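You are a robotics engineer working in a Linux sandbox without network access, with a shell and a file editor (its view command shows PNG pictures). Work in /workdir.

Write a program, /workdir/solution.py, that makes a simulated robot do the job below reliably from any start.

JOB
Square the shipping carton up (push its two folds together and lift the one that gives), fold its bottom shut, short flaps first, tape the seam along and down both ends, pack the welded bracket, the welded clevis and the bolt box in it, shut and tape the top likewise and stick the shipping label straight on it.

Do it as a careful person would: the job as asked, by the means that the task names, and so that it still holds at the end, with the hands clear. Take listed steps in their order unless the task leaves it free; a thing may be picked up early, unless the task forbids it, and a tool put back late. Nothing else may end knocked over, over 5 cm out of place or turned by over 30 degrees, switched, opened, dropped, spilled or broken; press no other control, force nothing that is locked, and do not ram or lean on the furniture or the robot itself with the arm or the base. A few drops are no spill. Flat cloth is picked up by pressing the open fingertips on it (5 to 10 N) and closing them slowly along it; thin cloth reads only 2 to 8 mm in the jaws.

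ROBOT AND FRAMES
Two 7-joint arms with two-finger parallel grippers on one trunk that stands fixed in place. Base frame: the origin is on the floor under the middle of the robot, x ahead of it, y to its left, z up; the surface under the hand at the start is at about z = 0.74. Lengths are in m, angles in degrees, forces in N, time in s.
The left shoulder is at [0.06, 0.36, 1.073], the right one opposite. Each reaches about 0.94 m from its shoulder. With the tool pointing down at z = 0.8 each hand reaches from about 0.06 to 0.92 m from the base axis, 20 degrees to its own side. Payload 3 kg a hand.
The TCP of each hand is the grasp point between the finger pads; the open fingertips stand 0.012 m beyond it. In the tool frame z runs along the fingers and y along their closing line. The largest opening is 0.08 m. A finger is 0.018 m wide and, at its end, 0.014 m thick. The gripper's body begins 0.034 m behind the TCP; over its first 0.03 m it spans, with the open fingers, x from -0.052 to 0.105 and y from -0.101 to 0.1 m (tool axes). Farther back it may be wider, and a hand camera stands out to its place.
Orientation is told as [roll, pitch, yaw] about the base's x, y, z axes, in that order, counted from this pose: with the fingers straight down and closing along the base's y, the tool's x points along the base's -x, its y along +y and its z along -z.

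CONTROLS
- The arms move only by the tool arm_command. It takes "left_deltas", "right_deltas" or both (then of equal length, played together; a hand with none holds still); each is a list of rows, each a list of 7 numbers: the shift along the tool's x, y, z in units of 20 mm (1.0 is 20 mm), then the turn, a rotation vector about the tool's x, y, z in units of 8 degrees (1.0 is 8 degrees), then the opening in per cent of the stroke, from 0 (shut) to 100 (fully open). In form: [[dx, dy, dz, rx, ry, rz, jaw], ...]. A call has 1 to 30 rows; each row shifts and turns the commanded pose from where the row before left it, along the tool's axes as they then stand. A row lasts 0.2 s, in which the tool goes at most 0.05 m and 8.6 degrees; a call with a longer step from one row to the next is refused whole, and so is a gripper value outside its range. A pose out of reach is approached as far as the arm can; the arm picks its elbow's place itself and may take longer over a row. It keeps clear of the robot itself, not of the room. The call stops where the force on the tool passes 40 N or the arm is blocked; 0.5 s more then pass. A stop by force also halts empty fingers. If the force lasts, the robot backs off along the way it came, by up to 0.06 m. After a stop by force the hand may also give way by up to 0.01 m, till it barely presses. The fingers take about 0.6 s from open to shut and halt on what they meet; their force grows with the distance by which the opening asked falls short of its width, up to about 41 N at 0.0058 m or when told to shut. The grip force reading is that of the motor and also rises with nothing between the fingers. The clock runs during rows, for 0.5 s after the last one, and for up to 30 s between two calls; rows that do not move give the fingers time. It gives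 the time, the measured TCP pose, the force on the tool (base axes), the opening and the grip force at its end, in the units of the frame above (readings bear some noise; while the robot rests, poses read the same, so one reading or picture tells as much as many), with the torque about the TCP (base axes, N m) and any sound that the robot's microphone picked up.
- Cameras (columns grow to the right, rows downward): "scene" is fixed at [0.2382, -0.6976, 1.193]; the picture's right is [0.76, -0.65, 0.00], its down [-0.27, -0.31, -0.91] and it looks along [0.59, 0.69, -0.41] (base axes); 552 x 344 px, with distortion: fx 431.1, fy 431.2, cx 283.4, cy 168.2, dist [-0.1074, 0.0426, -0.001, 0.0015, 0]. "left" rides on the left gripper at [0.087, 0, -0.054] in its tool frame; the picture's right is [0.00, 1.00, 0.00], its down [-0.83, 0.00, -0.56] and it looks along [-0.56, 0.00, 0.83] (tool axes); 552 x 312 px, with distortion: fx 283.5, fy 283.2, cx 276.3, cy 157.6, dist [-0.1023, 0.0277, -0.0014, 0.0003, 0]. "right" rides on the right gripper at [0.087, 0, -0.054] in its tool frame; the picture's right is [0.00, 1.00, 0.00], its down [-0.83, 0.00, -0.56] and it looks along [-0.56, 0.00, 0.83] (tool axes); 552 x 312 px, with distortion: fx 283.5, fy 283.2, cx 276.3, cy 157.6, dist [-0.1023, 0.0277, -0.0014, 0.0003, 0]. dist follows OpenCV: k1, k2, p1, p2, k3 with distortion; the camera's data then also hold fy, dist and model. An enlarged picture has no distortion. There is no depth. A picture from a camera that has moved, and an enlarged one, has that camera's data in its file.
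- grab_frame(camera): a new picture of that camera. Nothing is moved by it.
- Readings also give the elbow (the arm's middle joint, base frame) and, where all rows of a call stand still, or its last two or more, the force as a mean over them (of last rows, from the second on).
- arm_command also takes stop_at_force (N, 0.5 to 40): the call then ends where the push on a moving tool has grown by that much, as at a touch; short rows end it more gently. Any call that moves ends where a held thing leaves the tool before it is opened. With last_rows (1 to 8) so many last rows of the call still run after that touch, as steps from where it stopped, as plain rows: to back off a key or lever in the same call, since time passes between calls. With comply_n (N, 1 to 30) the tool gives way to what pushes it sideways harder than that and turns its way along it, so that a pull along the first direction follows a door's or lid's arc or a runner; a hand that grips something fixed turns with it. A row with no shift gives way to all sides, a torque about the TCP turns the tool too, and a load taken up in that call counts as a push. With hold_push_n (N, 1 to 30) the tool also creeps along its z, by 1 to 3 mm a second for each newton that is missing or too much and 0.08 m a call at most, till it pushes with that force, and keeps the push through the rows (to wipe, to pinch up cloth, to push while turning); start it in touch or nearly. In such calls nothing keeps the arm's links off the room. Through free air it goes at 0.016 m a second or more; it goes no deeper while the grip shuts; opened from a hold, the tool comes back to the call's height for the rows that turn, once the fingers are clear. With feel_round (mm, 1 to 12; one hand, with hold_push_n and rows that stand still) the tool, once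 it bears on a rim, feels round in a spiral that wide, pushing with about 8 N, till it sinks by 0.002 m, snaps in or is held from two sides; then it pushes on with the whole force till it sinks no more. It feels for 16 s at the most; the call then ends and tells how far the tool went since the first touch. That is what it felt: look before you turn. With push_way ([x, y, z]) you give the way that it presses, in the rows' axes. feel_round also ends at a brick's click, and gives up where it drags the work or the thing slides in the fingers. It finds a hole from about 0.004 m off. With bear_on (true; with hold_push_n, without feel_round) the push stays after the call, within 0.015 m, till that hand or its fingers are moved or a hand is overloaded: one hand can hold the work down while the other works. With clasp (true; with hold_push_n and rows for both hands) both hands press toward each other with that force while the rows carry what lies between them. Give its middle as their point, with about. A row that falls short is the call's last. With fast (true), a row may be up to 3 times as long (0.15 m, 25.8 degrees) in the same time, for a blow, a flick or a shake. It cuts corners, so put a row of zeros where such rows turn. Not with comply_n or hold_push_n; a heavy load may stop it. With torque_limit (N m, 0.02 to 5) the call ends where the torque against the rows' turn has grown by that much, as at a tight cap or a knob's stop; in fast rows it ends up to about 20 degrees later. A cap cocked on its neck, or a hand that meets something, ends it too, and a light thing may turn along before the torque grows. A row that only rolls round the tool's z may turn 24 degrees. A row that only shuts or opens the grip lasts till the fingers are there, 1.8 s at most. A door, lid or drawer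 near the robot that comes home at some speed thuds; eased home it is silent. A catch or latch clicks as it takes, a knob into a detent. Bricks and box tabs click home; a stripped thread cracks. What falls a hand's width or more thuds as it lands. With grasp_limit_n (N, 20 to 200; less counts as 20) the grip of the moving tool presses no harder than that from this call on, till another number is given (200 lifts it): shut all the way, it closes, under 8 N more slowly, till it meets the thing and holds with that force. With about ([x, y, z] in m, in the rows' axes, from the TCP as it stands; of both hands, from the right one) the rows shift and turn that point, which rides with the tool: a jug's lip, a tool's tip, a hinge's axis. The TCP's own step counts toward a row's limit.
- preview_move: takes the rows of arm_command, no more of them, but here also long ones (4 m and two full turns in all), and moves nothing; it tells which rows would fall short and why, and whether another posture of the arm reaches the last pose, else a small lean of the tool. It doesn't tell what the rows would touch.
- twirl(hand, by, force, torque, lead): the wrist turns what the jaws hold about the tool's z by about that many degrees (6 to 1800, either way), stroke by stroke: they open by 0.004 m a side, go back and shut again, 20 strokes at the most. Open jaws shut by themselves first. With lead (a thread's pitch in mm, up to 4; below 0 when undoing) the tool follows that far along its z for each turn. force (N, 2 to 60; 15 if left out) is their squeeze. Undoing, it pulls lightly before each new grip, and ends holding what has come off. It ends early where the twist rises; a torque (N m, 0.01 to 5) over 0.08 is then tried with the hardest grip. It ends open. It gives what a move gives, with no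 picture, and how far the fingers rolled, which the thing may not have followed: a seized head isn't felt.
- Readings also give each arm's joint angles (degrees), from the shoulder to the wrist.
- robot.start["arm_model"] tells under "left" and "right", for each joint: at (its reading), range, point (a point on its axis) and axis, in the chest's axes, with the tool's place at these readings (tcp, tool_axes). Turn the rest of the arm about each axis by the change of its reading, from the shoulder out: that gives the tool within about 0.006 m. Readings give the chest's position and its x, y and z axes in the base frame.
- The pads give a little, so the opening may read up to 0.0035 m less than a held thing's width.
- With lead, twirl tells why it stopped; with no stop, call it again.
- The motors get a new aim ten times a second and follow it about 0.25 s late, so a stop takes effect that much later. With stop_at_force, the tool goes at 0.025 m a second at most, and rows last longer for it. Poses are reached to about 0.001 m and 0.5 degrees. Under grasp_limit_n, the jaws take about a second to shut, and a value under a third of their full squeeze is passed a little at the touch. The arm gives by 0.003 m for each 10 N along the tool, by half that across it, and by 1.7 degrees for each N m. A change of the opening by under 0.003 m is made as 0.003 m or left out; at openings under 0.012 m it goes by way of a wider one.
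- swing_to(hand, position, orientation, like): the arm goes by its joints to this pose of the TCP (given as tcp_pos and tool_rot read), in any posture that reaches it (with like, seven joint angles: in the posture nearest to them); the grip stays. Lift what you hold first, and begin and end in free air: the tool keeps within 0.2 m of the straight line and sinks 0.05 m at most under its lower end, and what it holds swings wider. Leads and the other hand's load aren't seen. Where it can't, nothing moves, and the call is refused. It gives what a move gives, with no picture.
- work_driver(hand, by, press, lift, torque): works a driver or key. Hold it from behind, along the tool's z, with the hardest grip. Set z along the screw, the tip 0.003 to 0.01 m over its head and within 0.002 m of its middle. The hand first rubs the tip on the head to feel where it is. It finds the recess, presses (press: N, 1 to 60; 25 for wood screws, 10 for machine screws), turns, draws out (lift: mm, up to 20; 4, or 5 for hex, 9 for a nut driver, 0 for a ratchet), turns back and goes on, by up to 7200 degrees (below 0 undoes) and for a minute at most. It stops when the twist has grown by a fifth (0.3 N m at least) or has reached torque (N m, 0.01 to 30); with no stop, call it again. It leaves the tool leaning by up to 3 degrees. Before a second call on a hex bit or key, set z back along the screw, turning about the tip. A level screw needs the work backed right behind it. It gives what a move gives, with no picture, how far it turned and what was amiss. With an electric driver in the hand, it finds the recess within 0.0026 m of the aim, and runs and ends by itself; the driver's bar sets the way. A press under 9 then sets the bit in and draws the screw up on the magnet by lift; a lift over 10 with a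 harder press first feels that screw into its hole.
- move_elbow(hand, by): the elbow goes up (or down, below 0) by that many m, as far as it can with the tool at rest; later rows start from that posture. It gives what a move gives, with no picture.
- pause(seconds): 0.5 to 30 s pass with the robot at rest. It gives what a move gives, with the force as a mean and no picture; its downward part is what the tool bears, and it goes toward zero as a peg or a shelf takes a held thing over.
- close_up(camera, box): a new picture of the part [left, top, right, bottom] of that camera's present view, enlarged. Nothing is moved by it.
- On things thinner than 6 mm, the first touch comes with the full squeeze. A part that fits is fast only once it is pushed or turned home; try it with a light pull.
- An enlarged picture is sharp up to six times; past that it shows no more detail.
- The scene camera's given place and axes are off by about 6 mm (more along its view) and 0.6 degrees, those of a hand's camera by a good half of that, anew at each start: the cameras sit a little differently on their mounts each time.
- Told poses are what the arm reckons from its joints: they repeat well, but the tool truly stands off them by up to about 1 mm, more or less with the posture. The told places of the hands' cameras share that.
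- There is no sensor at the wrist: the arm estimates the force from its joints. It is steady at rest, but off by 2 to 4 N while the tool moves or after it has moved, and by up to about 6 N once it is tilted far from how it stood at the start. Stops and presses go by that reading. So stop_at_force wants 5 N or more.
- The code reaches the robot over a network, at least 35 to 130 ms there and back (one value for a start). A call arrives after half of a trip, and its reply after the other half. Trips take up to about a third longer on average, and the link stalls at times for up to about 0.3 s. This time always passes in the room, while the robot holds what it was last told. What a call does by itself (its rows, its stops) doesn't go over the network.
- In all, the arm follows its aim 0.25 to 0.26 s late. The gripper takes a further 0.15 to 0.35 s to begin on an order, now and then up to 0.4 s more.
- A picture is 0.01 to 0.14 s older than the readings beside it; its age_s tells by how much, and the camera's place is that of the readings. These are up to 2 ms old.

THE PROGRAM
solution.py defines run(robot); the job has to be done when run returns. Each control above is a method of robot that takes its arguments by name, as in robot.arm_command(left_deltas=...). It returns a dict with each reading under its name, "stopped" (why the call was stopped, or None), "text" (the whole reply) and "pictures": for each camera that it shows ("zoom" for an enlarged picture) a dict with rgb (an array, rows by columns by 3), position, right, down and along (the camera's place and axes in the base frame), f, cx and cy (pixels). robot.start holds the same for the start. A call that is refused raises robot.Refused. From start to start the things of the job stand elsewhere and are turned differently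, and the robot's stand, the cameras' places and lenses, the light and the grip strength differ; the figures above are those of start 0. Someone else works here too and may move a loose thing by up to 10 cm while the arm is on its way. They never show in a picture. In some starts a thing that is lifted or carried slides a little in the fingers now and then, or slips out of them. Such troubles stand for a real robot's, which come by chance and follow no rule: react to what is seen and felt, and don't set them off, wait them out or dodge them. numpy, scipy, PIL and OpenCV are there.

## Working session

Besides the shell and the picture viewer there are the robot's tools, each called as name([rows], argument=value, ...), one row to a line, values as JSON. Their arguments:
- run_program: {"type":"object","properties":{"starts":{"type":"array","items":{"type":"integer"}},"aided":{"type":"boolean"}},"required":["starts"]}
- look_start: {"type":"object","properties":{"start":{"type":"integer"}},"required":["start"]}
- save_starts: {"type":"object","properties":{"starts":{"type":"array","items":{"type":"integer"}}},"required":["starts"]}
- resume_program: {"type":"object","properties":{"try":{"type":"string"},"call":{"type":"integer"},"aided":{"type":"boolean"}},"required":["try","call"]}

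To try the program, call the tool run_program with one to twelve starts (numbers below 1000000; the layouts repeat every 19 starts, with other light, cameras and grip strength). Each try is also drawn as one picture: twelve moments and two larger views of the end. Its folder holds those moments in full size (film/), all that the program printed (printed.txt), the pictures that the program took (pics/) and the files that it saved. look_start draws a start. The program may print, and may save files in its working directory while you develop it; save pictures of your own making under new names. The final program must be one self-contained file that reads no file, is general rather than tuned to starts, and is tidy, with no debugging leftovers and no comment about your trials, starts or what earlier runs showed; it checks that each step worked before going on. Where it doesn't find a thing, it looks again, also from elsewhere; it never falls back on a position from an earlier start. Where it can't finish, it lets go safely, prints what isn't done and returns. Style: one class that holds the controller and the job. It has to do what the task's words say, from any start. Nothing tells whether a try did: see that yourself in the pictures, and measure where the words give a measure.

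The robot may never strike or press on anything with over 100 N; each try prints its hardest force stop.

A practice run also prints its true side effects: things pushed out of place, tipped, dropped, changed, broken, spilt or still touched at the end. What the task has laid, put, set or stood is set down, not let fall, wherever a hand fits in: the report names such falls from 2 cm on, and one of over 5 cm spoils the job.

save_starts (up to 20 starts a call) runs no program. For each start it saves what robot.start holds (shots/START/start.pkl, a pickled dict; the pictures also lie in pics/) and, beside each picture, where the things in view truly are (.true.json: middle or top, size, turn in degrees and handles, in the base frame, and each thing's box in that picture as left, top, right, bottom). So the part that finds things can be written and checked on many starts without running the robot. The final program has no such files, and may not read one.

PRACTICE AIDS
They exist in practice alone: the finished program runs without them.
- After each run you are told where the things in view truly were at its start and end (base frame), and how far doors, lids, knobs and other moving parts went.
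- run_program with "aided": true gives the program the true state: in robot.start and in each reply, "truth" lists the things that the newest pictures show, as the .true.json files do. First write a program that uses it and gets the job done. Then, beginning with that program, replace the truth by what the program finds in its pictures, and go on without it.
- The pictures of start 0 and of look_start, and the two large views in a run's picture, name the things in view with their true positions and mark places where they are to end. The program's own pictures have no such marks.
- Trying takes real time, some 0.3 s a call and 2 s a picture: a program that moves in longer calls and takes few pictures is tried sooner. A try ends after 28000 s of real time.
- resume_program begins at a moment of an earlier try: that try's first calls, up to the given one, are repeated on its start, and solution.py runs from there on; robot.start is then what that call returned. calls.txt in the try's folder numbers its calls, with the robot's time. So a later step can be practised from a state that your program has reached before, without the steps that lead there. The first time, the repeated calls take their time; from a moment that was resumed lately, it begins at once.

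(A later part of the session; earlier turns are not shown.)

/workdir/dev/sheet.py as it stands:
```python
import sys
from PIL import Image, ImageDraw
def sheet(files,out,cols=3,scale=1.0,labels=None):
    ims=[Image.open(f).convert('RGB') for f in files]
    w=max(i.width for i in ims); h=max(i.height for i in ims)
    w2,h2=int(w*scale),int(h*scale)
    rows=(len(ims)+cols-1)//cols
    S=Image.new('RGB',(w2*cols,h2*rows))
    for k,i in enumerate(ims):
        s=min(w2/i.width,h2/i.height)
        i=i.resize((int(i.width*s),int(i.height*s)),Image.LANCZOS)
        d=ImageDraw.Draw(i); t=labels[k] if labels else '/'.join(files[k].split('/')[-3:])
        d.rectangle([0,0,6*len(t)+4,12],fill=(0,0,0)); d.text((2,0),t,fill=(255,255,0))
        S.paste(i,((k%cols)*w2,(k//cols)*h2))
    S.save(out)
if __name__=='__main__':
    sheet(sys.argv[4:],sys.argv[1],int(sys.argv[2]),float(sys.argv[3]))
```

View /workdir/out/a.png

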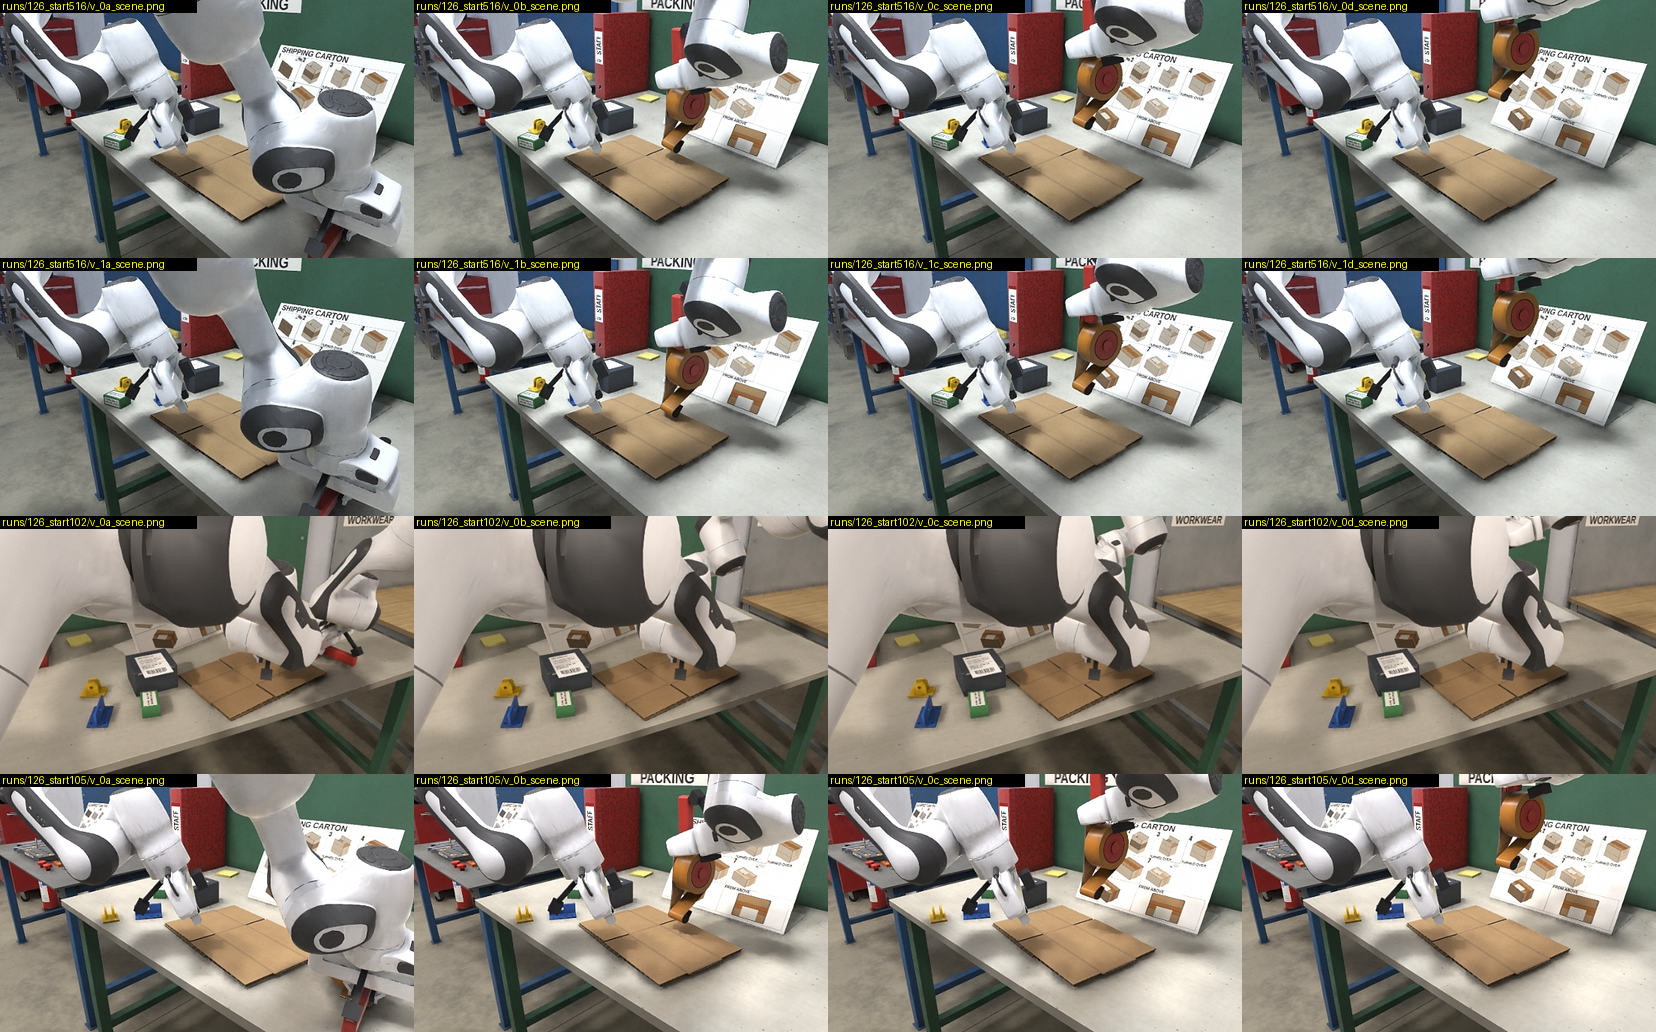

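View /workdir/out/b.png

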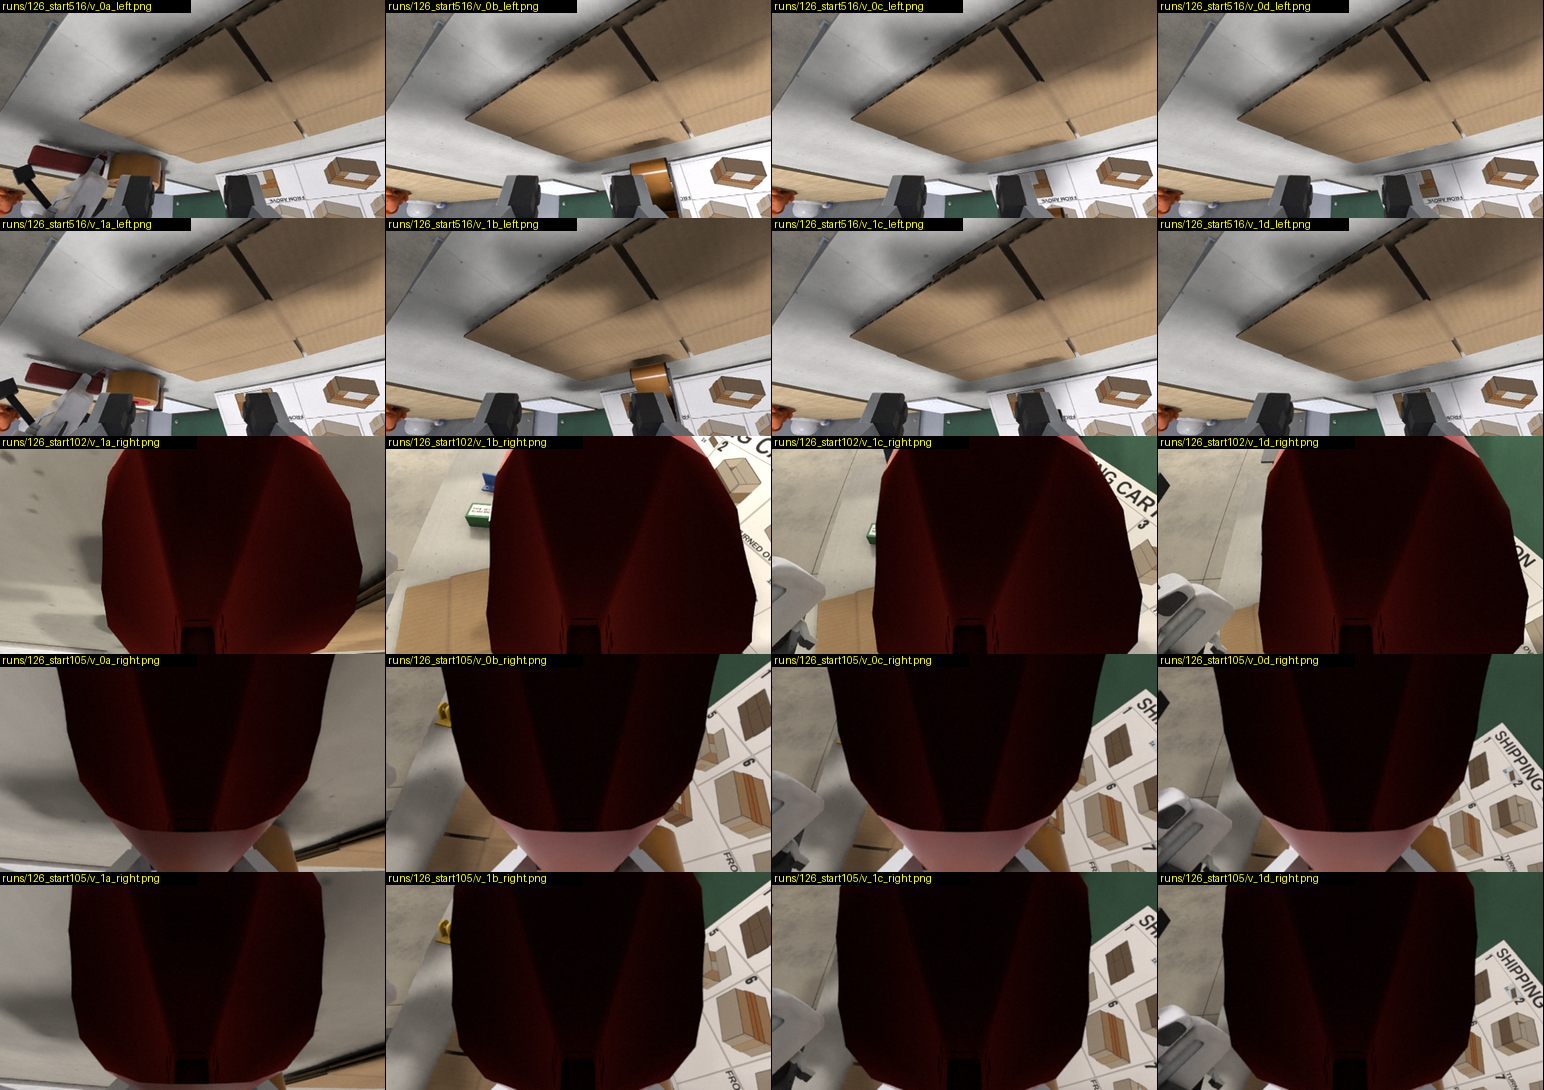

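```bash
cd /workdir; cat > /tmp/m.py <<'EOF'
import cv2,glob,numpy as np
def M(f):
    g=cv2.GaussianBlur(cv2.imread(f)[...,1].astype(np.float32),(0,0),0.8)+4
    return g
for d,suf in [('125_start516',''),('125_start518',''),('125_start102',''),('126_start516','_right'),('126_start102','_right'),('126_start105','_right')]:
    ref=M(f'runs/{d}/v_0a{suf}.png'); print(d, 'table g', np.percentile(ref,85), 'dark', np.percentile(ref,[10,30,45]).round())
    th=0.18*170
    for k in range(3):
        row=[]
        for c in 'abcd':
            f=f'runs/{d}/v_{k}{c}{suf}.png'
            if not glob.glob(f): continue
            m=M(f)<th; r=ref<th
            row.append(f'{(r&~m).sum()/r.sum():.3f}/{(m&~r).sum()/r.sum():.3f} top {m[:15,200:350].mean():.2f}')
        print('  ',k,' | '.join(row))
EOF
python3 /tmp/m.py; grep -n "press\|rip\|pause" runs/124_start516/calls.txt | tail -5; tail -5 runs/124_start516/calls.txt | cut -c1-200
```

```text
125_start516 table g 184.64392 dark [ 5.  6. 15.]
   0 0.000/0.000 top 1.00 | 0.018/0.019 top 1.00 | 0.032/0.008 top 1.00 | 0.033/0.019 top 1.00
   1 0.052/0.027 top 1.00 | 0.057/0.037 top 1.00 | 0.034/0.013 top 1.00 | 0.035/0.024 top 1.00
   2 0.894/0.010 top 0.00 | 0.898/0.172 top 0.00 | 0.894/0.140 top 0.05 | 0.888/0.149 top 0.02
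125_start518 table g 148.21165 dark [5. 6. 8.]
   0 0.000/0.000 top 1.00 | 0.038/0.034 top 1.00 | 0.066/0.051 top 1.00 | 0.065/0.063 top 1.00
   1 0.046/0.141 top 1.00 | 0.039/0.256 top 1.00 | 0.054/0.264 top 1.00 | 0.054/0.277 top 1.00
   2 0.988/0.007 top 0.00 | 0.996/0.027 top 0.00
125_start102 table g 153.91039 dark [6. 7. 9.]
   0 0.000/0.000 top 1.00 | 0.009/0.006 top 1.00 | 0.011/0.004 top 1.00 | 0.012/0.010 top 1.00
   1 0.005/0.040 top 1.00 | 0.007/0.039 top 1.00 | 0.007/0.040 top 1.00 | 0.008/0.046 top 1.00
   2 0.798/0.002 top 0.00 | 0.848/0.004 top 0.00 | 0.866/0.000 top 0.19 | 0.869/0.003 top 0.03
126_start516 table g 172.39487 dark [ 5.  6. 16.]
   0 0.000/0.000 top 1.00 | 0.051/0.017 top 1.00 | 0.050/0.021 top 1.00 | 0.049/0.022 top 1.00
   1 0.077/0.065 top 1.00 | 0.097/0.080 top 1.00 | 0.097/0.085 top 1.00 | 0.096/0.085 top 1.00
   2 
126_start102 table g 164.42386 dark [ 6.  8. 10.]
   0 0.000/0.000 top 1.00 | 0.025/0.025 top 1.00 | 0.026/0.028 top 1.00 | 0.026/0.030 top 1.00
   1 0.092/0.011 top 1.00 | 0.099/0.043 top 0.99 | 0.100/0.045 top 0.99 | 0.099/0.046 top 0.99
   2 
126_start105 table g 139.73103 dark [5. 6. 8.]
   0 0.000/0.000 top 1.00 | 0.022/0.006 top 1.00 | 0.022/0.013 top 1.00 | 0.022/0.011 top 1.00
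   1 0.037/0.234 top 1.00 | 0.044/0.276 top 1.00 | 0.044/0.282 top 1.00 | 0.044/0.282 top 1.00
   2 
666:666 1354.3 s pause
679:679 1381.3 s pause
693:693 1408.1 s pause
704:704 1426.6 s pause
726:726 1461.4 s pause
731 1465.8 s arm_command
732 1467.0 s arm_command
733 1468.4 s arm_command
734 1471.8 s arm_command
735 1473.5 s swing_to
```

```bash
cd /workdir; cat src/d_find*
```

```text
    # ------------------------------------------------------------------ finding

    def scan(self):
        """Views of the whole work top, a pair at a time."""
        for left, right, azimuth in ((0.12, -0.4, 180), (-0.02, -0.62, 160), (0.3, -0.15, 200), (0.12, -0.4, 130)):
            yield self.look(left=((0.72, left), azimuth, 22, 0.45), right=((0.72, right), 360 - azimuth, 22, 0.45))

    def find(self, name, side):
        """Looks for a thing where it was last seen, and then everywhere; notes its place."""
        if name != "gun":
            self.rest(OTHER[side])
        for _ in range(3):
            if name in self.places:
                x, y, heading = self.places[name]
                wish = {"gun": ((x - 0.02, y, TABLE + 0.03), 260 + wrap(heading, 180), 20,
                                0.26 if self.gun_home is None else 0.42),
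                        "feeder": ((x, y, TABLE + 0.07), 180 + heading, 35, 0.25)}.get(name, ((x, y), 180, 20, 0.28))
                place = self.spot(self.look(**{side: wish}), name)
                if place is not None:
                    self.places[name] = place
                    if np.hypot(place[0] - x, place[1] - y) < 0.03:
                        return place
                    continue
            before = self.places.get(name)
            place = self.places[name] = self.find_anywhere(name, lambda views: self.spot(views, name))
            if name in self.tipped and np.hypot(*(place - before)[:2]) < 0.03:
                return place
        raise RuntimeError(f"the {name} can't be made out")

    def find_anywhere(self, name, spot):
        for views in self.scan():
            place = spot(views)
            if place is not None:
                return place
        raise RuntimeError(f"the {name} isn't to be seen")

    def view_lying(self):
        x, y = self.places["carton"][:2]
        return self.look(left=((x, y + 0.13), 90, 35, 0.4), right=((x, y - 0.08), 290, 30, 0.38))

    def find_lying(self):
        """Notes the place and the shear of the carton while it lies on a long wall."""
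        for _ in range(2):
            views = self.view_lying()
            x, y, heading, _ = self.places["carton"]
            guesses = [(x + dx, y + dy, heading, shear) for dx in (-0.06, 0, 0.06) for dy in (-0.06, 0, 0.06)
                       for shear in (2, 25, 50, 80)]
            place, match = self.search(views, "card", lying_carton, [self.places["carton"], *guesses],
                                       (0.04, 0.04, 10, 15))
            if match > 0.6:
                self.places["carton"] = place
                return place
            self.places["carton"] = self.find_anywhere("carton", self.spot_flat)
        raise RuntimeError("the lying carton can't be made out")

    def standing_carton(self, values):
        """The upright carton; values are x, y, heading, shear and the upper flaps' angles (far, left, near, right)."""
        return placed(carton_shape(values[3], values[4:], 0 if self.level == ON_FLAPS else 90), values, self.level)

    def view_standing(self, slant, sides):
        return self.look(**{side: (self.at(0, 0, -0.03), 190 - 90 * SIGN[side] + slant, 45, 0.4) for side in sides})

    def find_standing(self, *stands, sides=SIGN):
        """Notes the upright carton's place and gives its flaps' angles; stands are likely (short, long) angles."""
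        x, y, heading = self.places["carton"][:3]
        views = []
        for slant, reach in ((0, 1), (35, 1), (-35, 3)):
            views += self.view_standing(slant, sides)
            steps = range(-reach, reach + 1)
            guesses = [(x + 0.05 * east, y + 0.05 * north, heading + 20 * turned, 90, *stand, *stand)
                       for stand in stands for east in steps for north in steps for turned in steps]
            values, match = self.search(views, "card", self.standing_carton, guesses,
                                        (0.03, 0.03, 10, 4, 15, 15, 15, 15))
            if match > 0.65 and len(views) > 1:
                self.places["carton"], self.flaps = values[:4], values[4:]
                return self.flaps
        raise RuntimeError("the upright carton can't be made out")

    def at(self, x, y, h=0.0):
        """The point x along the upright carton, y to its left and h over its long hinges."""
        east, north, heading = self.places["carton"][:3]
        return np.array([east, north, self.level + LONG_HINGE + h]) + way(heading) * x + way(heading + 90) * y

    @property
    def heading(self):
        return self.places["carton"][2]

    def survey(self):
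        """Finds the work top's edges and all things, and learns from the flat carton how the cameras sit."""
        views = next(self.scan())
        self.front_edge = self.table_edge(views, way(0), np.arange(0.44, 0.62, 0.002), np.arange(-0.5, 0.25, 0.01))
        self.left_edge = -self.table_edge(views, way(-90), np.arange(-0.58, -0.15, 0.002), np.arange(0.58, 0.86, 0.01))
        flat = self.spot_flat(views)
        self.places["carton"] = self.find_anywhere("carton", self.spot_flat) if flat is None else flat
        views += self.view_lying()
        values, match = self.fit(views, "card", lying_carton, self.places["carton"], (0.03, 0.03, 5, 0.05),
                                 calibrate=True)
        if match > 0.6:
            self.places["carton"], self.mount["left"], self.mount["right"] = values[:4], values[4:10], values[10:]
        for name in ("gun", "feeder", *PARTS):
            place = self.spot(views, name)
            if place is None:
                self.find(name, "right" if name == "gun" else "left")
            else:
                self.places[name] = place
        gun, feeder = (np.vstack(placed(BOUNDS[name], self.places[name]))[:, 1] for name in ("gun", "feeder"))
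        self.midway = (gun.max() + feeder.min()) / 2
```

```bash
cd /workdir; ls runs/124_start516/film runs/124_start516/pics | tail -40 | tr '\n' ' '; for s in 516 518; do echo; echo $s; grep -n "grab_frame\|pause" runs/124_start$s/calls.txt | awk -F'[: ]' '$2>520{printf "%s@%s:%s ", $2,$3,substr($5,1,1)}'; done; cat dev/cfg.sh; cat dev/build.sh
```

```text
711_left.json 711_left.png 712_right.json 712_right.png 714_left.json 714_left.png 715_right.json 715_right.png 718_right.json 718_right.png 720_right.json 720_right.png 722_left.json 722_left.png 723_right.json 723_right.png 737_left.json 737_left.png 738_right.json 738_right.png 751_left.json 751_left.png 752_right.json 752_right.png 764_left.json 764_left.png 765_right.json 765_right.png 779_left.json 779_left.png 780_right.json 780_right.png 782_left.json 782_left.png 783_right.json 783_right.png 786_right.json 786_right.png 788_right.json 788_right.png 
516
521@1083.5:g 522@1083.7:g 524@1086.1:g 525@1086.2:g 528@1092.1:g 530@1098.5:g 532@1104.5:g 533@1104.6:g 537@1116.1:p 546@1131.8:g 547@1132.0:g 550@1142.3:p 559@1158.2:g 560@1158.3:g 564@1169.3:p 573@1184.6:g 574@1184.7:g 575@1187.1:p 585@1203.2:g 586@1203.3:g 588@1205.7:g 589@1205.9:g 592@1211.8:g 594@1218.1:g 596@1224.2:g 597@1224.4:g 601@1235.7:p 610@1250.7:g 611@1250.8:g 614@1260.6:p 623@1276.1:g 624@1276.2:g 627@1286.3:p 636@1301.9:g 637@1302.0:g 638@1304.0:p 650@1322.2:g 651@1322.3:g 653@1324.5:g 654@1324.6:g 657@1330.5:g 659@1336.8:g 661@1342.8:g 662@1343.0:g 666@1354.3:p 675@1371.0:g 676@1371.2:g 679@1381.3:p 689@1397.5:g 690@1397.6:g 693@1408.1:p 702@1424.0:g 703@1424.1:g 704@1426.6:p 716@1445.3:g 717@1445.5:g 719@1447.7:g 720@1447.8:g 723@1453.6:g 725@1459.9:g 726@1461.4:p 
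518
526@1077.6:g 527@1077.8:g 530@1087.7:p 539@1103.8:g 540@1104.0:g 541@1106.3:p 551@1123.5:g 552@1123.6:g 554@1126.0:g 555@1126.2:g 558@1132.0:g 560@1138.3:g 562@1143.8:g 563@1144.0:g 567@1155.3:p 576@1170.8:g 577@1170.9:g 580@1181.2:p 589@1196.7:g 590@1196.8:g 593@1206.7:p 602@1222.3:g 603@1222.4:g 604@1224.8:p 616@1242.6:g 617@1242.7:g 619@1245.1:g 620@1245.2:g 623@1251.2:g 625@1257.5:g 627@1263.2:g 628@1263.3:g 632@1274.5:p 641@1290.4:g 642@1290.5:g 645@1300.5:p 654@1315.9:g 655@1316.0:g 658@1326.3:p 667@1342.3:g 668@1342.4:g 669@1344.9:p 681@1363.0:g 682@1363.1:g 684@1365.4:g 685@1365.5:g 688@1371.4:g 690@1377.7:g 692@1383.4:g 693@1383.5:g 697@1394.3:p 706@1411.2:g 707@1411.3:g 710@1421.4:p 719@1437.1:g 720@1437.2:g 723@1447.1:p 732@1462.6:g 733@1462.7:g 734@1465.1:p 744@1481.4:g 745@1481.5:g 747@1483.8:g 748@1483.9:g 751@1489.9:g 753@1496.3:g 754@1497.8:p #!/bin/bash
# cfg.sh first last [rundir] : writes cfg, builds, prints the call to resume from
cd /workdir
if [ -n "$3" ]; then d=$(ls -d runs/$3* | head -1); echo "{\"first\":$1,\"last\":$2,\"state\":\"/workdir/$d/state$1.pkl\"}" > out/cfg.json; python3 -c "import pickle;print('$d call',pickle.load(open('$d/state$1.pkl','rb'))['n'])"; else echo "{\"first\":$1,\"last\":$2}" > out/cfg.json; fi
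dev/build.sh
#!/bin/bash
# build.sh [final] ; dev builds read the experiment (def exp) from dev/exp.py
cd /workdir; cat src/[a-z]_*.py > solution.py
[ "$1" = final ] || cat dev/hook.py dev/exp.py >> solution.py
python3 -m py_compile solution.py
```

```bash
cd /workdir; for s in 516 518; do echo; echo $s; awk '$1>425 && $1<530{printf "%s@%s:%s ", $1,$2,substr($4,1,1)}' runs/124_start$s/calls.txt; done; ls runs/124_start516/pics | grep png | awk -F_ '$1>430 && $1<560' | tr '\n' ' '; echo; ls runs/124_start518/pics | grep png | awk -F_ '$1>430 && $1<560' | tr '\n' ' '; cat dev/hook.py dev/exp.py
```

```text
516
426@908.2:a 427@909.2:a 428@910.0:a 429@914.2:a 430@916.5:a 431@920.1:a 432@920.2:g 433@920.4:g 434@924.7:a 435@929.3:a 436@930.7:p 437@931.9:a 438@933.1:a 439@933.9:a 440@934.9:a 441@935.7:a 442@940.1:a 443@942.3:a 444@945.9:a 445@946.0:g 446@946.1:g 447@948.6:p 448@949.8:a 449@951.0:a 450@952.0:a 451@952.7:a 452@953.7:a 453@954.5:a 454@957.9:a 455@961.4:a 456@964.8:a 457@964.9:g 458@965.0:g 459@967.5:a 460@967.6:g 461@967.8:g 462@971.2:a 463@973.5:a 464@973.5:g 465@979.8:a 466@979.9:g 467@985.8:a 468@985.9:g 469@986.0:g 470@990.5:a 471@994.7:a 472@996.1:p 473@997.3:a 474@998.5:a 475@999.5:a 476@1000.5:a 477@1001.3:a 478@1005.6:a 479@1008.0:a 480@1011.6:a 481@1011.7:g 482@1011.8:g 483@1016.0:a 484@1020.4:a 485@1021.8:p 486@1023.0:a 487@1024.2:a 488@1025.0:a 489@1026.0:a 490@1026.8:a 491@1031.2:a 492@1033.5:a 493@1037.1:a 494@1037.2:g 495@1037.3:g 496@1041.7:a 497@1046.1:a 498@1047.5:p 499@1048.7:a 500@1049.9:a 501@1050.7:a 502@1051.7:a 503@1052.5:a 504@1056.8:a 505@1059.1:a 506@1062.6:a 507@1062.8:g 508@1062.9:g 509@1065.2:p 510@1066.5:a 511@1067.7:a 512@1068.7:a 513@1069.5:a 514@1070.6:a 515@1071.4:a 516@1074.8:a 517@1078.2:a 518@1079.0:s 519@1079.9:s 520@1083.4:a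 521@1083.5:g 522@1083.7:g 523@1086.0:a 524@1086.1:g 525@1086.2:g 526@1089.8:a 527@1092.0:a 528@1092.1:g 529@1098.4:a 
518
426@888.7:a 427@888.7:g 428@888.9:g 429@892.4:a 430@892.5:g 431@892.6:g 432@896.2:a 433@898.4:a 434@898.5:g 435@904.7:a 436@904.8:g 437@910.4:a 438@910.5:g 439@910.6:g 440@915.0:a 441@919.3:a 442@920.6:p 443@921.8:a 444@923.0:a 445@923.8:a 446@924.8:a 447@925.6:a 448@930.1:a 449@932.6:a 450@936.2:a 451@936.3:g 452@936.4:g 453@940.8:a 454@945.0:a 455@946.4:p 456@947.6:a 457@948.8:a 458@949.5:a 459@950.5:a 460@951.3:a 461@955.8:a 462@958.4:a 463@961.9:a 464@962.0:g 465@962.1:g 466@966.5:a 467@970.5:a 468@972.0:p 469@973.1:a 470@974.1:a 471@974.9:a 472@976.1:a 473@976.9:a 474@981.2:a 475@983.8:a 476@987.2:a 477@987.3:g 478@987.4:g 479@989.7:p 480@990.8:a 481@992.0:a 482@993.0:a 483@993.8:a 484@994.8:a 485@995.5:a 486@999.1:a 487@1002.5:a 488@1006.0:a 489@1006.1:g 490@1006.2:g 491@1008.4:a 492@1008.5:g 493@1008.6:g 494@1012.2:a 495@1014.4:a 496@1014.5:g 497@1020.8:a 498@1020.9:g 499@1026.4:a 500@1026.5:g 501@1026.6:g 502@1031.1:a 503@1035.3:a 504@1036.7:p 505@1037.9:a 506@1039.1:a 507@1039.8:a 508@1040.8:a 509@1041.6:a 510@1045.7:a 511@1048.3:a 512@1051.8:a 513@1051.9:g 514@1052.0:g 515@1056.4:a 516@1060.6:a 517@1062.0:p 518@1063.2:a 519@1064.3:a 520@1065.3:a 521@1066.3:a 522@1067.1:a 523@1071.5:a 524@1074.0:a 525@1077.6:a 526@1077.6:g 527@1077.8:g 528@1082.1:a 529@1086.3:a 441_left.png 442_right.png 444_left.png 445_right.png 447_left.png 448_right.png 451_left.png 452_right.png 455_right.png 457_right.png 459_left.png 460_right.png 472_left.png 473_right.png 486_left.png 487_right.png 499_left.png 500_right.png 512_left.png 513_right.png 515_left.png 516_right.png 519_right.png 521_right.png 523_left.png 524_right.png 537_left.png 538_right.png 550_left.png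 551_right.png 
477_left.png 478_right.png 480_left.png 481_right.png 483_left.png 484_right.png 487_right.png 489_right.png 491_left.png 492_right.png 505_left.png 506_right.png 518_left.png 519_right.png 532_left.png 533_right.png 544_left.png 545_right.png 547_left.png 548_right.png 551_right.png 553_right.png 555_left.png 556_right.png 

# ======== development hook (not part of the final program)
import pickle, sys, json, os, traceback, time
np.set_printoptions(precision=4, suppress=True, linewidth=200)
LOG = open('log.txt', 'w')
def log(*a): print(*a, file=LOG, flush=True)
def f1(v, n=1, k=1): return ','.join(f'{x*k:.{n}f}' for x in v)
class Proxy:
    def __init__(s, robot, n=0):
        s.r = robot; s.start = robot.start; s.Refused = robot.Refused; s.n = n; s.truth = {}; s.shots = []; s.job = None
    def __getattr__(s, name):
        def call(**k):
            st = [f.name for f in traceback.extract_stack()[:-1] if f.name not in ('_run_module_as_main', '_run_code', 'run', 'move', 'go', 'go_both', 'shift', '<module>', '<listcomp>', '<dictcomp>', '<lambda>', 'wrapped', 'attempt', 'exp')]
            try: r = getattr(s.r, name)(**k)
            except s.Refused as e: log('REFUSED', name, e); raise
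            s.n += 1
            if name == 'grab_frame':
                s.truth = {t['name']: t for t in r.get('truth', [])}
                s.shots.append((s.n, k['camera'], {a: b for a, b in s.job.state.items() if a not in ('pictures', 'text', 'arm_model', 'truth')}, r['pictures'][k['camera']], s.truth, st[-3:]))
                log(f"#{s.n} pic{len(s.shots)-1} {k['camera']}")
            else:
                notes = [l[:170] for l in r['text'].split('\n') if not l.startswith(('left_', 'right_', 'time_s', 'chest', 'left joints', 'right joints', 'stops so far')) and l.strip()]
                out = f"#{s.n} {r['time_s']:.0f} {'/'.join(st[-2:])}"
                for h in SIGN:
                    if h + '_deltas' in k or k.get('hand') == h:
                        out += f" {h[0].upper()} {f1(r[h+'_tcp_pos'],0,1e3)} F{f1(r[h+'_force'],0)} w{r[h+'_width']*1e3:.1f}{'g%.0f' % r[h+'_gripper_force'] if r[h+'_gripper_force'] > 5 else ''} q{f1(r[h+'_joint angles'],0)}"
                log(out, *(['!!', *notes] if notes else []))
            return r
        return call
    def save(s):
        sh = [(n, c, st, {**p, 'rgb': cv2.imencode('.png', p['rgb'])[1]}, t, w) for n, c, st, p, t, w in s.shots]
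        pickle.dump({'shots': sh, 'grey': s.job.grey, 'mount': s.job.mount}, open('shots.pkl', 'wb'))
NAMES = {'bracket': 'welded bracket', 'clevis': 'welded clevis', 'bolt box': 'bolt box', 'feeder': 'label feeder', 'gun': 'red tape gun', 'label': 'shipping label'}
def run(robot):
    cfg = json.load(open('/workdir/out/cfg.json'))
    saved = pickle.load(open(cfg['state'], 'rb')) if cfg.get('state') else None
    px = Proxy(robot, saved['n'] if saved else 0); job = Packer(px); px.job = job
    if saved: job.__dict__.update(saved["vars"]); job.tipped = job.tipped or {}
    try: exp(job, px, cfg)
    except Exception: log(traceback.format_exc()); print(traceback.format_exc().strip().split("\n")[-1][:100])
    finally: px.save()
def exp(j, px, cfg):
    def watch(name):
        f = getattr(j, name)
        def wrapped(*a, **k):
            r = f(*a, **k)
            show = lambda v: None if v is None else np.round(v, 4)
            if name in ('find_lying', 'find_standing'):
                log('  >>', name, a, show(j.places['carton']), show(r) if name == 'find_standing' else '', 'match %.2f' % j.last_match)
                t = px.truth.get('shipping carton')
                if t: log('     truth', t['centre'], t['yaw'], t.get('tilt'), {k[16:].replace(' flap', ''): v['now'] for k, v in px.truth.items() if 'now' in v and 'carton' in k})
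            elif name == 'search': j.last_match = r[1]
            elif name in ('taped', 'packed'): log('  >>', name, a, r)
            elif name == 'spot':
                t = px.truth.get(NAMES[a[1]]); log('  >> spot', a[1], show(r), 'match %.2f' % j.last_match, 'truth', t and (t['centre'], t['yaw'], t.get('tilt')))
            return r
        setattr(j, name, wrapped)
    for name in ('find_lying', 'find_standing', 'search', 'spot', 'taped', 'packed'): watch(name)
    lg = j.let_go
    def let_go(): log('  !! LET GO', traceback.format_exc()[-400:]); lg()
    j.let_go = let_go
    def T(tag, *names, cam='scene', pic=False, at=None, size=.3):
        r = px.r.grab_frame(camera=cam); px.n += 1; tr = {t['name']: t for t in r.get('truth', [])}; t = tr.get('shipping carton')
        log('  T', tag, t and (t['centre'], t['yaw'], t.get('tilt')), {k[16:].replace(' flap', ''): v['now'] for k, v in tr.items() if 'now' in v and any(n in k for n in names)}, [(k, v['centre'], v.get('yaw'), v.get('tilt')) for k, v in tr.items() if 'now' not in v and 'centre' in v and any(n in k for n in names)], 'L', j.state['left_force'], 'R', j.state['right_force'])
        p = r['pictures'][cam]
        if at is not None:
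            v = np.column_stack([p['right'], p['down'], p['along']]).T @ (at - p['position']); x = v[:2] / v[2]; x = x * (1 - .1 * x @ x); u, w = p['f'] * x[0] + p['cx'], p['f'] * x[1] + p['cy']; hw = p['f'] * size / v[2] / 2; H = p['rgb'].shape[0]; hh = hw * H / 552
            p = px.r.close_up(camera=cam, box=[int(max(0, u - hw)), int(max(0, w - hh)), int(min(552, u + hw)), int(min(H, w + hh))])['pictures']['zoom']; px.n += 1
        if pic or at is not None: cv2.imwrite(f'v_{tag}.png', p['rgb'][..., ::-1])
    j.T = T
    if cfg.get('drop'):
        real = j.draw_tape
        def dropping():
            j.draw_tape = real
            rng = np.random.default_rng(int(abs(px.start['left_tcp_pos'][1] + px.start['right_tcp_pos'][2]) * 1e5) + cfg['drop'])
            route = j.gun_route() + [j.gun_pose(0.14, -0.046, 5)]
            k = rng.uniform(*cfg.get('range', (6.5, 9.9))); i = int(k); t = k - i
            mid = (route[i][0] * (1 - t) + route[i + 1][0] * t, route[i][1])
            log('  DROP at', round(k, 2))
            j.go('right', *route[:i + 1], mid)
            j.go('right', mid, mid, jaw=100)
            j.places['gun'], j.carried = np.array([*j.pose('right')[0][:2], j.places['gun'][2]]), None
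            j.go('right', mid, mid, mid, mid)
            raise RuntimeError('dropped on purpose')
        j.draw_tape = dropping
        rep = j.repeat
        j.repeat = lambda a, d, tries=4: rep(a, d, 3 if tries == 6 else tries)
    if cfg.get('code'):
        j.aim = {s: j.pose(s) if np.linalg.norm(j.pose(s)[0] - j.aim[s][0]) > .012 else j.aim[s] for s in SIGN}
        exec(open(cfg['code']).read(), {**globals(), 'j': j, 'self': j, 'px': px, 'T': T}); return
    steps = j.steps()
    for i in range(cfg.get('first', 0), cfg.get('last', 99) + 1):
        if i >= len(steps): break
        pickle.dump({'n': px.n, 'vars': {k: v for k, v in j.__dict__.items() if k not in ('robot', 'state') and not callable(v)}}, open(f'state{i}.pkl', 'wb'))
        log(f'==== step {i} {steps[i][0]} after call {px.n}', {k: np.round(v, 3).tolist() for k, v in j.places.items()}, j.front_edge, j.left_edge)
        steps[i][1]()
    pickle.dump({'n': px.n, 'vars': {k: v for k, v in j.__dict__.items() if k not in ('robot', 'state') and not callable(v)}}, open(f'state{i+1}.pkl', 'wb'))
    log('==== end after call', px.n)
    j.rest('left', 'right')
```

```bash
cd /workdir; for s in 516 518; do echo; echo $s; awk '$1>335 && $1<430{printf "%s@%s:%s ", $1,$2,substr($4,1,1)}' runs/124_start$s/calls.txt; echo;  ls runs/124_start$s/pics | grep png | awk -F_ '$1>380 && $1<480' | tr '\n' ' '; done; python3 dev/sheet.py out/a.png 4 0.75 runs/124_start516/pics/{441_left,442_right,444_left,445_right,447_left,448_right,451_left,452_right}.png runs/124_start518/pics/{477_left,478_right,480_left,481_right,483_left,484_right,487_right,489_right}.png
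```

```text
516
336@695.1:a 337@696.5:a 338@697.7:a 339@703.1:a 340@703.9:a 341@707.3:a 342@711.0:a 343@714.6:a 344@718.6:a 345@722.7:a 346@726.7:a 347@730.9:a 348@735.1:a 349@739.3:a 350@741.7:a 351@742.9:a 352@743.7:a 353@744.5:a 354@745.3:a 355@748.7:a 356@749.9:a 357@752.5:a 358@753.9:a 359@754.7:a 360@755.5:a 361@756.3:a 362@760.1:a 363@766.3:a 364@769.5:a 365@771.9:a 366@774.3:a 367@777.5:a 368@780.7:a 369@783.9:a 370@786.9:a 371@790.1:a 372@793.3:a 373@795.9:a 374@797.5:a 375@798.7:a 376@800.5:a 377@801.5:a 378@803.3:a 379@805.1:a 380@807.1:a 381@809.9:a 382@815.5:a 383@817.3:a 384@818.6:a 385@820.5:a 386@821.7:a 387@822.7:a 388@827.1:a 389@827.2:g 390@827.4:g 391@830.6:a 392@830.7:g 393@830.8:g 394@835.0:a 395@835.1:g 396@835.3:g 397@850.2:a 398@850.3:g 399@850.4:g 400@853.9:a 401@856.2:a 402@856.3:g 403@862.5:a 404@862.6:g 405@868.5:a 406@868.6:g 407@868.7:g 408@873.5:a 409@877.9:a 410@879.3:p 411@880.5:a 412@881.7:a 413@882.5:a 414@883.5:a 415@884.3:a 416@888.6:a 417@891.0:a 418@894.5:a 419@894.6:g 420@894.8:g 421@899.0:a 422@903.4:a 423@904.8:p 424@906.0:a 425@907.2:a 426@908.2:a 427@909.2:a 428@910.0:a 429@914.2:a 
383_right.png 441_left.png 442_right.png 444_left.png 445_right.png 447_left.png 448_right.png 451_left.png 452_right.png 455_right.png 457_right.png 459_left.png 460_right.png 472_left.png 473_right.png 
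518
336@689.1:a 337@691.7:a 338@697.3:a 339@698.9:a 340@701.4:a 341@707.0:a 342@708.8:a 343@710.7:a 344@714.9:a 345@715.0:g 346@715.1:g 347@719.2:a 348@723.8:a 349@725.6:a 350@726.6:a 351@728.6:a 352@728.7:g 353@728.8:g 354@732.1:a 355@733.7:a 356@736.1:a 357@741.7:a 358@743.2:a 359@745.6:a 360@752.2:a 361@753.0:a 362@754.2:a 363@755.8:a 364@757.0:a 365@762.3:a 366@763.7:a 367@764.7:a 368@765.5:a 369@766.2:a 370@768.0:a 371@770.6:a 372@770.7:g 373@772.9:a 374@773.0:g 375@776.4:a 376@776.4:g 377@780.9:a 378@783.9:a 379@785.7:a 380@786.9:a 381@793.4:a 382@794.3:a 383@795.1:a 384@799.5:a 385@802.1:a 386@803.3:a 387@804.1:a 388@805.0:a 389@805.8:a 390@809.2:a 391@810.4:a 392@813.1:a 393@814.5:a 394@815.2:a 395@816.0:a 396@816.8:a 397@820.6:a 398@826.8:a 399@830.0:a 400@832.4:a 401@834.8:a 402@838.0:a 403@841.1:a 404@844.3:a 405@847.3:a 406@850.5:a 407@853.7:a 408@856.3:a 409@857.9:a 410@859.1:a 411@860.9:a 412@861.9:a 413@863.6:a 414@865.5:a 415@867.5:a 416@870.1:a 417@875.7:a 418@876.7:a 419@878.0:a 420@879.2:a 421@880.4:a 422@881.4:a 423@885.3:a 424@885.4:g 425@885.5:g 426@888.7:a 427@888.7:g 428@888.9:g 429@892.4:a 
394_left.png 395_right.png 401_left.png 402_right.png 422_right.png 424_right.png 426_right.png 477_left.png 478_right.png 
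```

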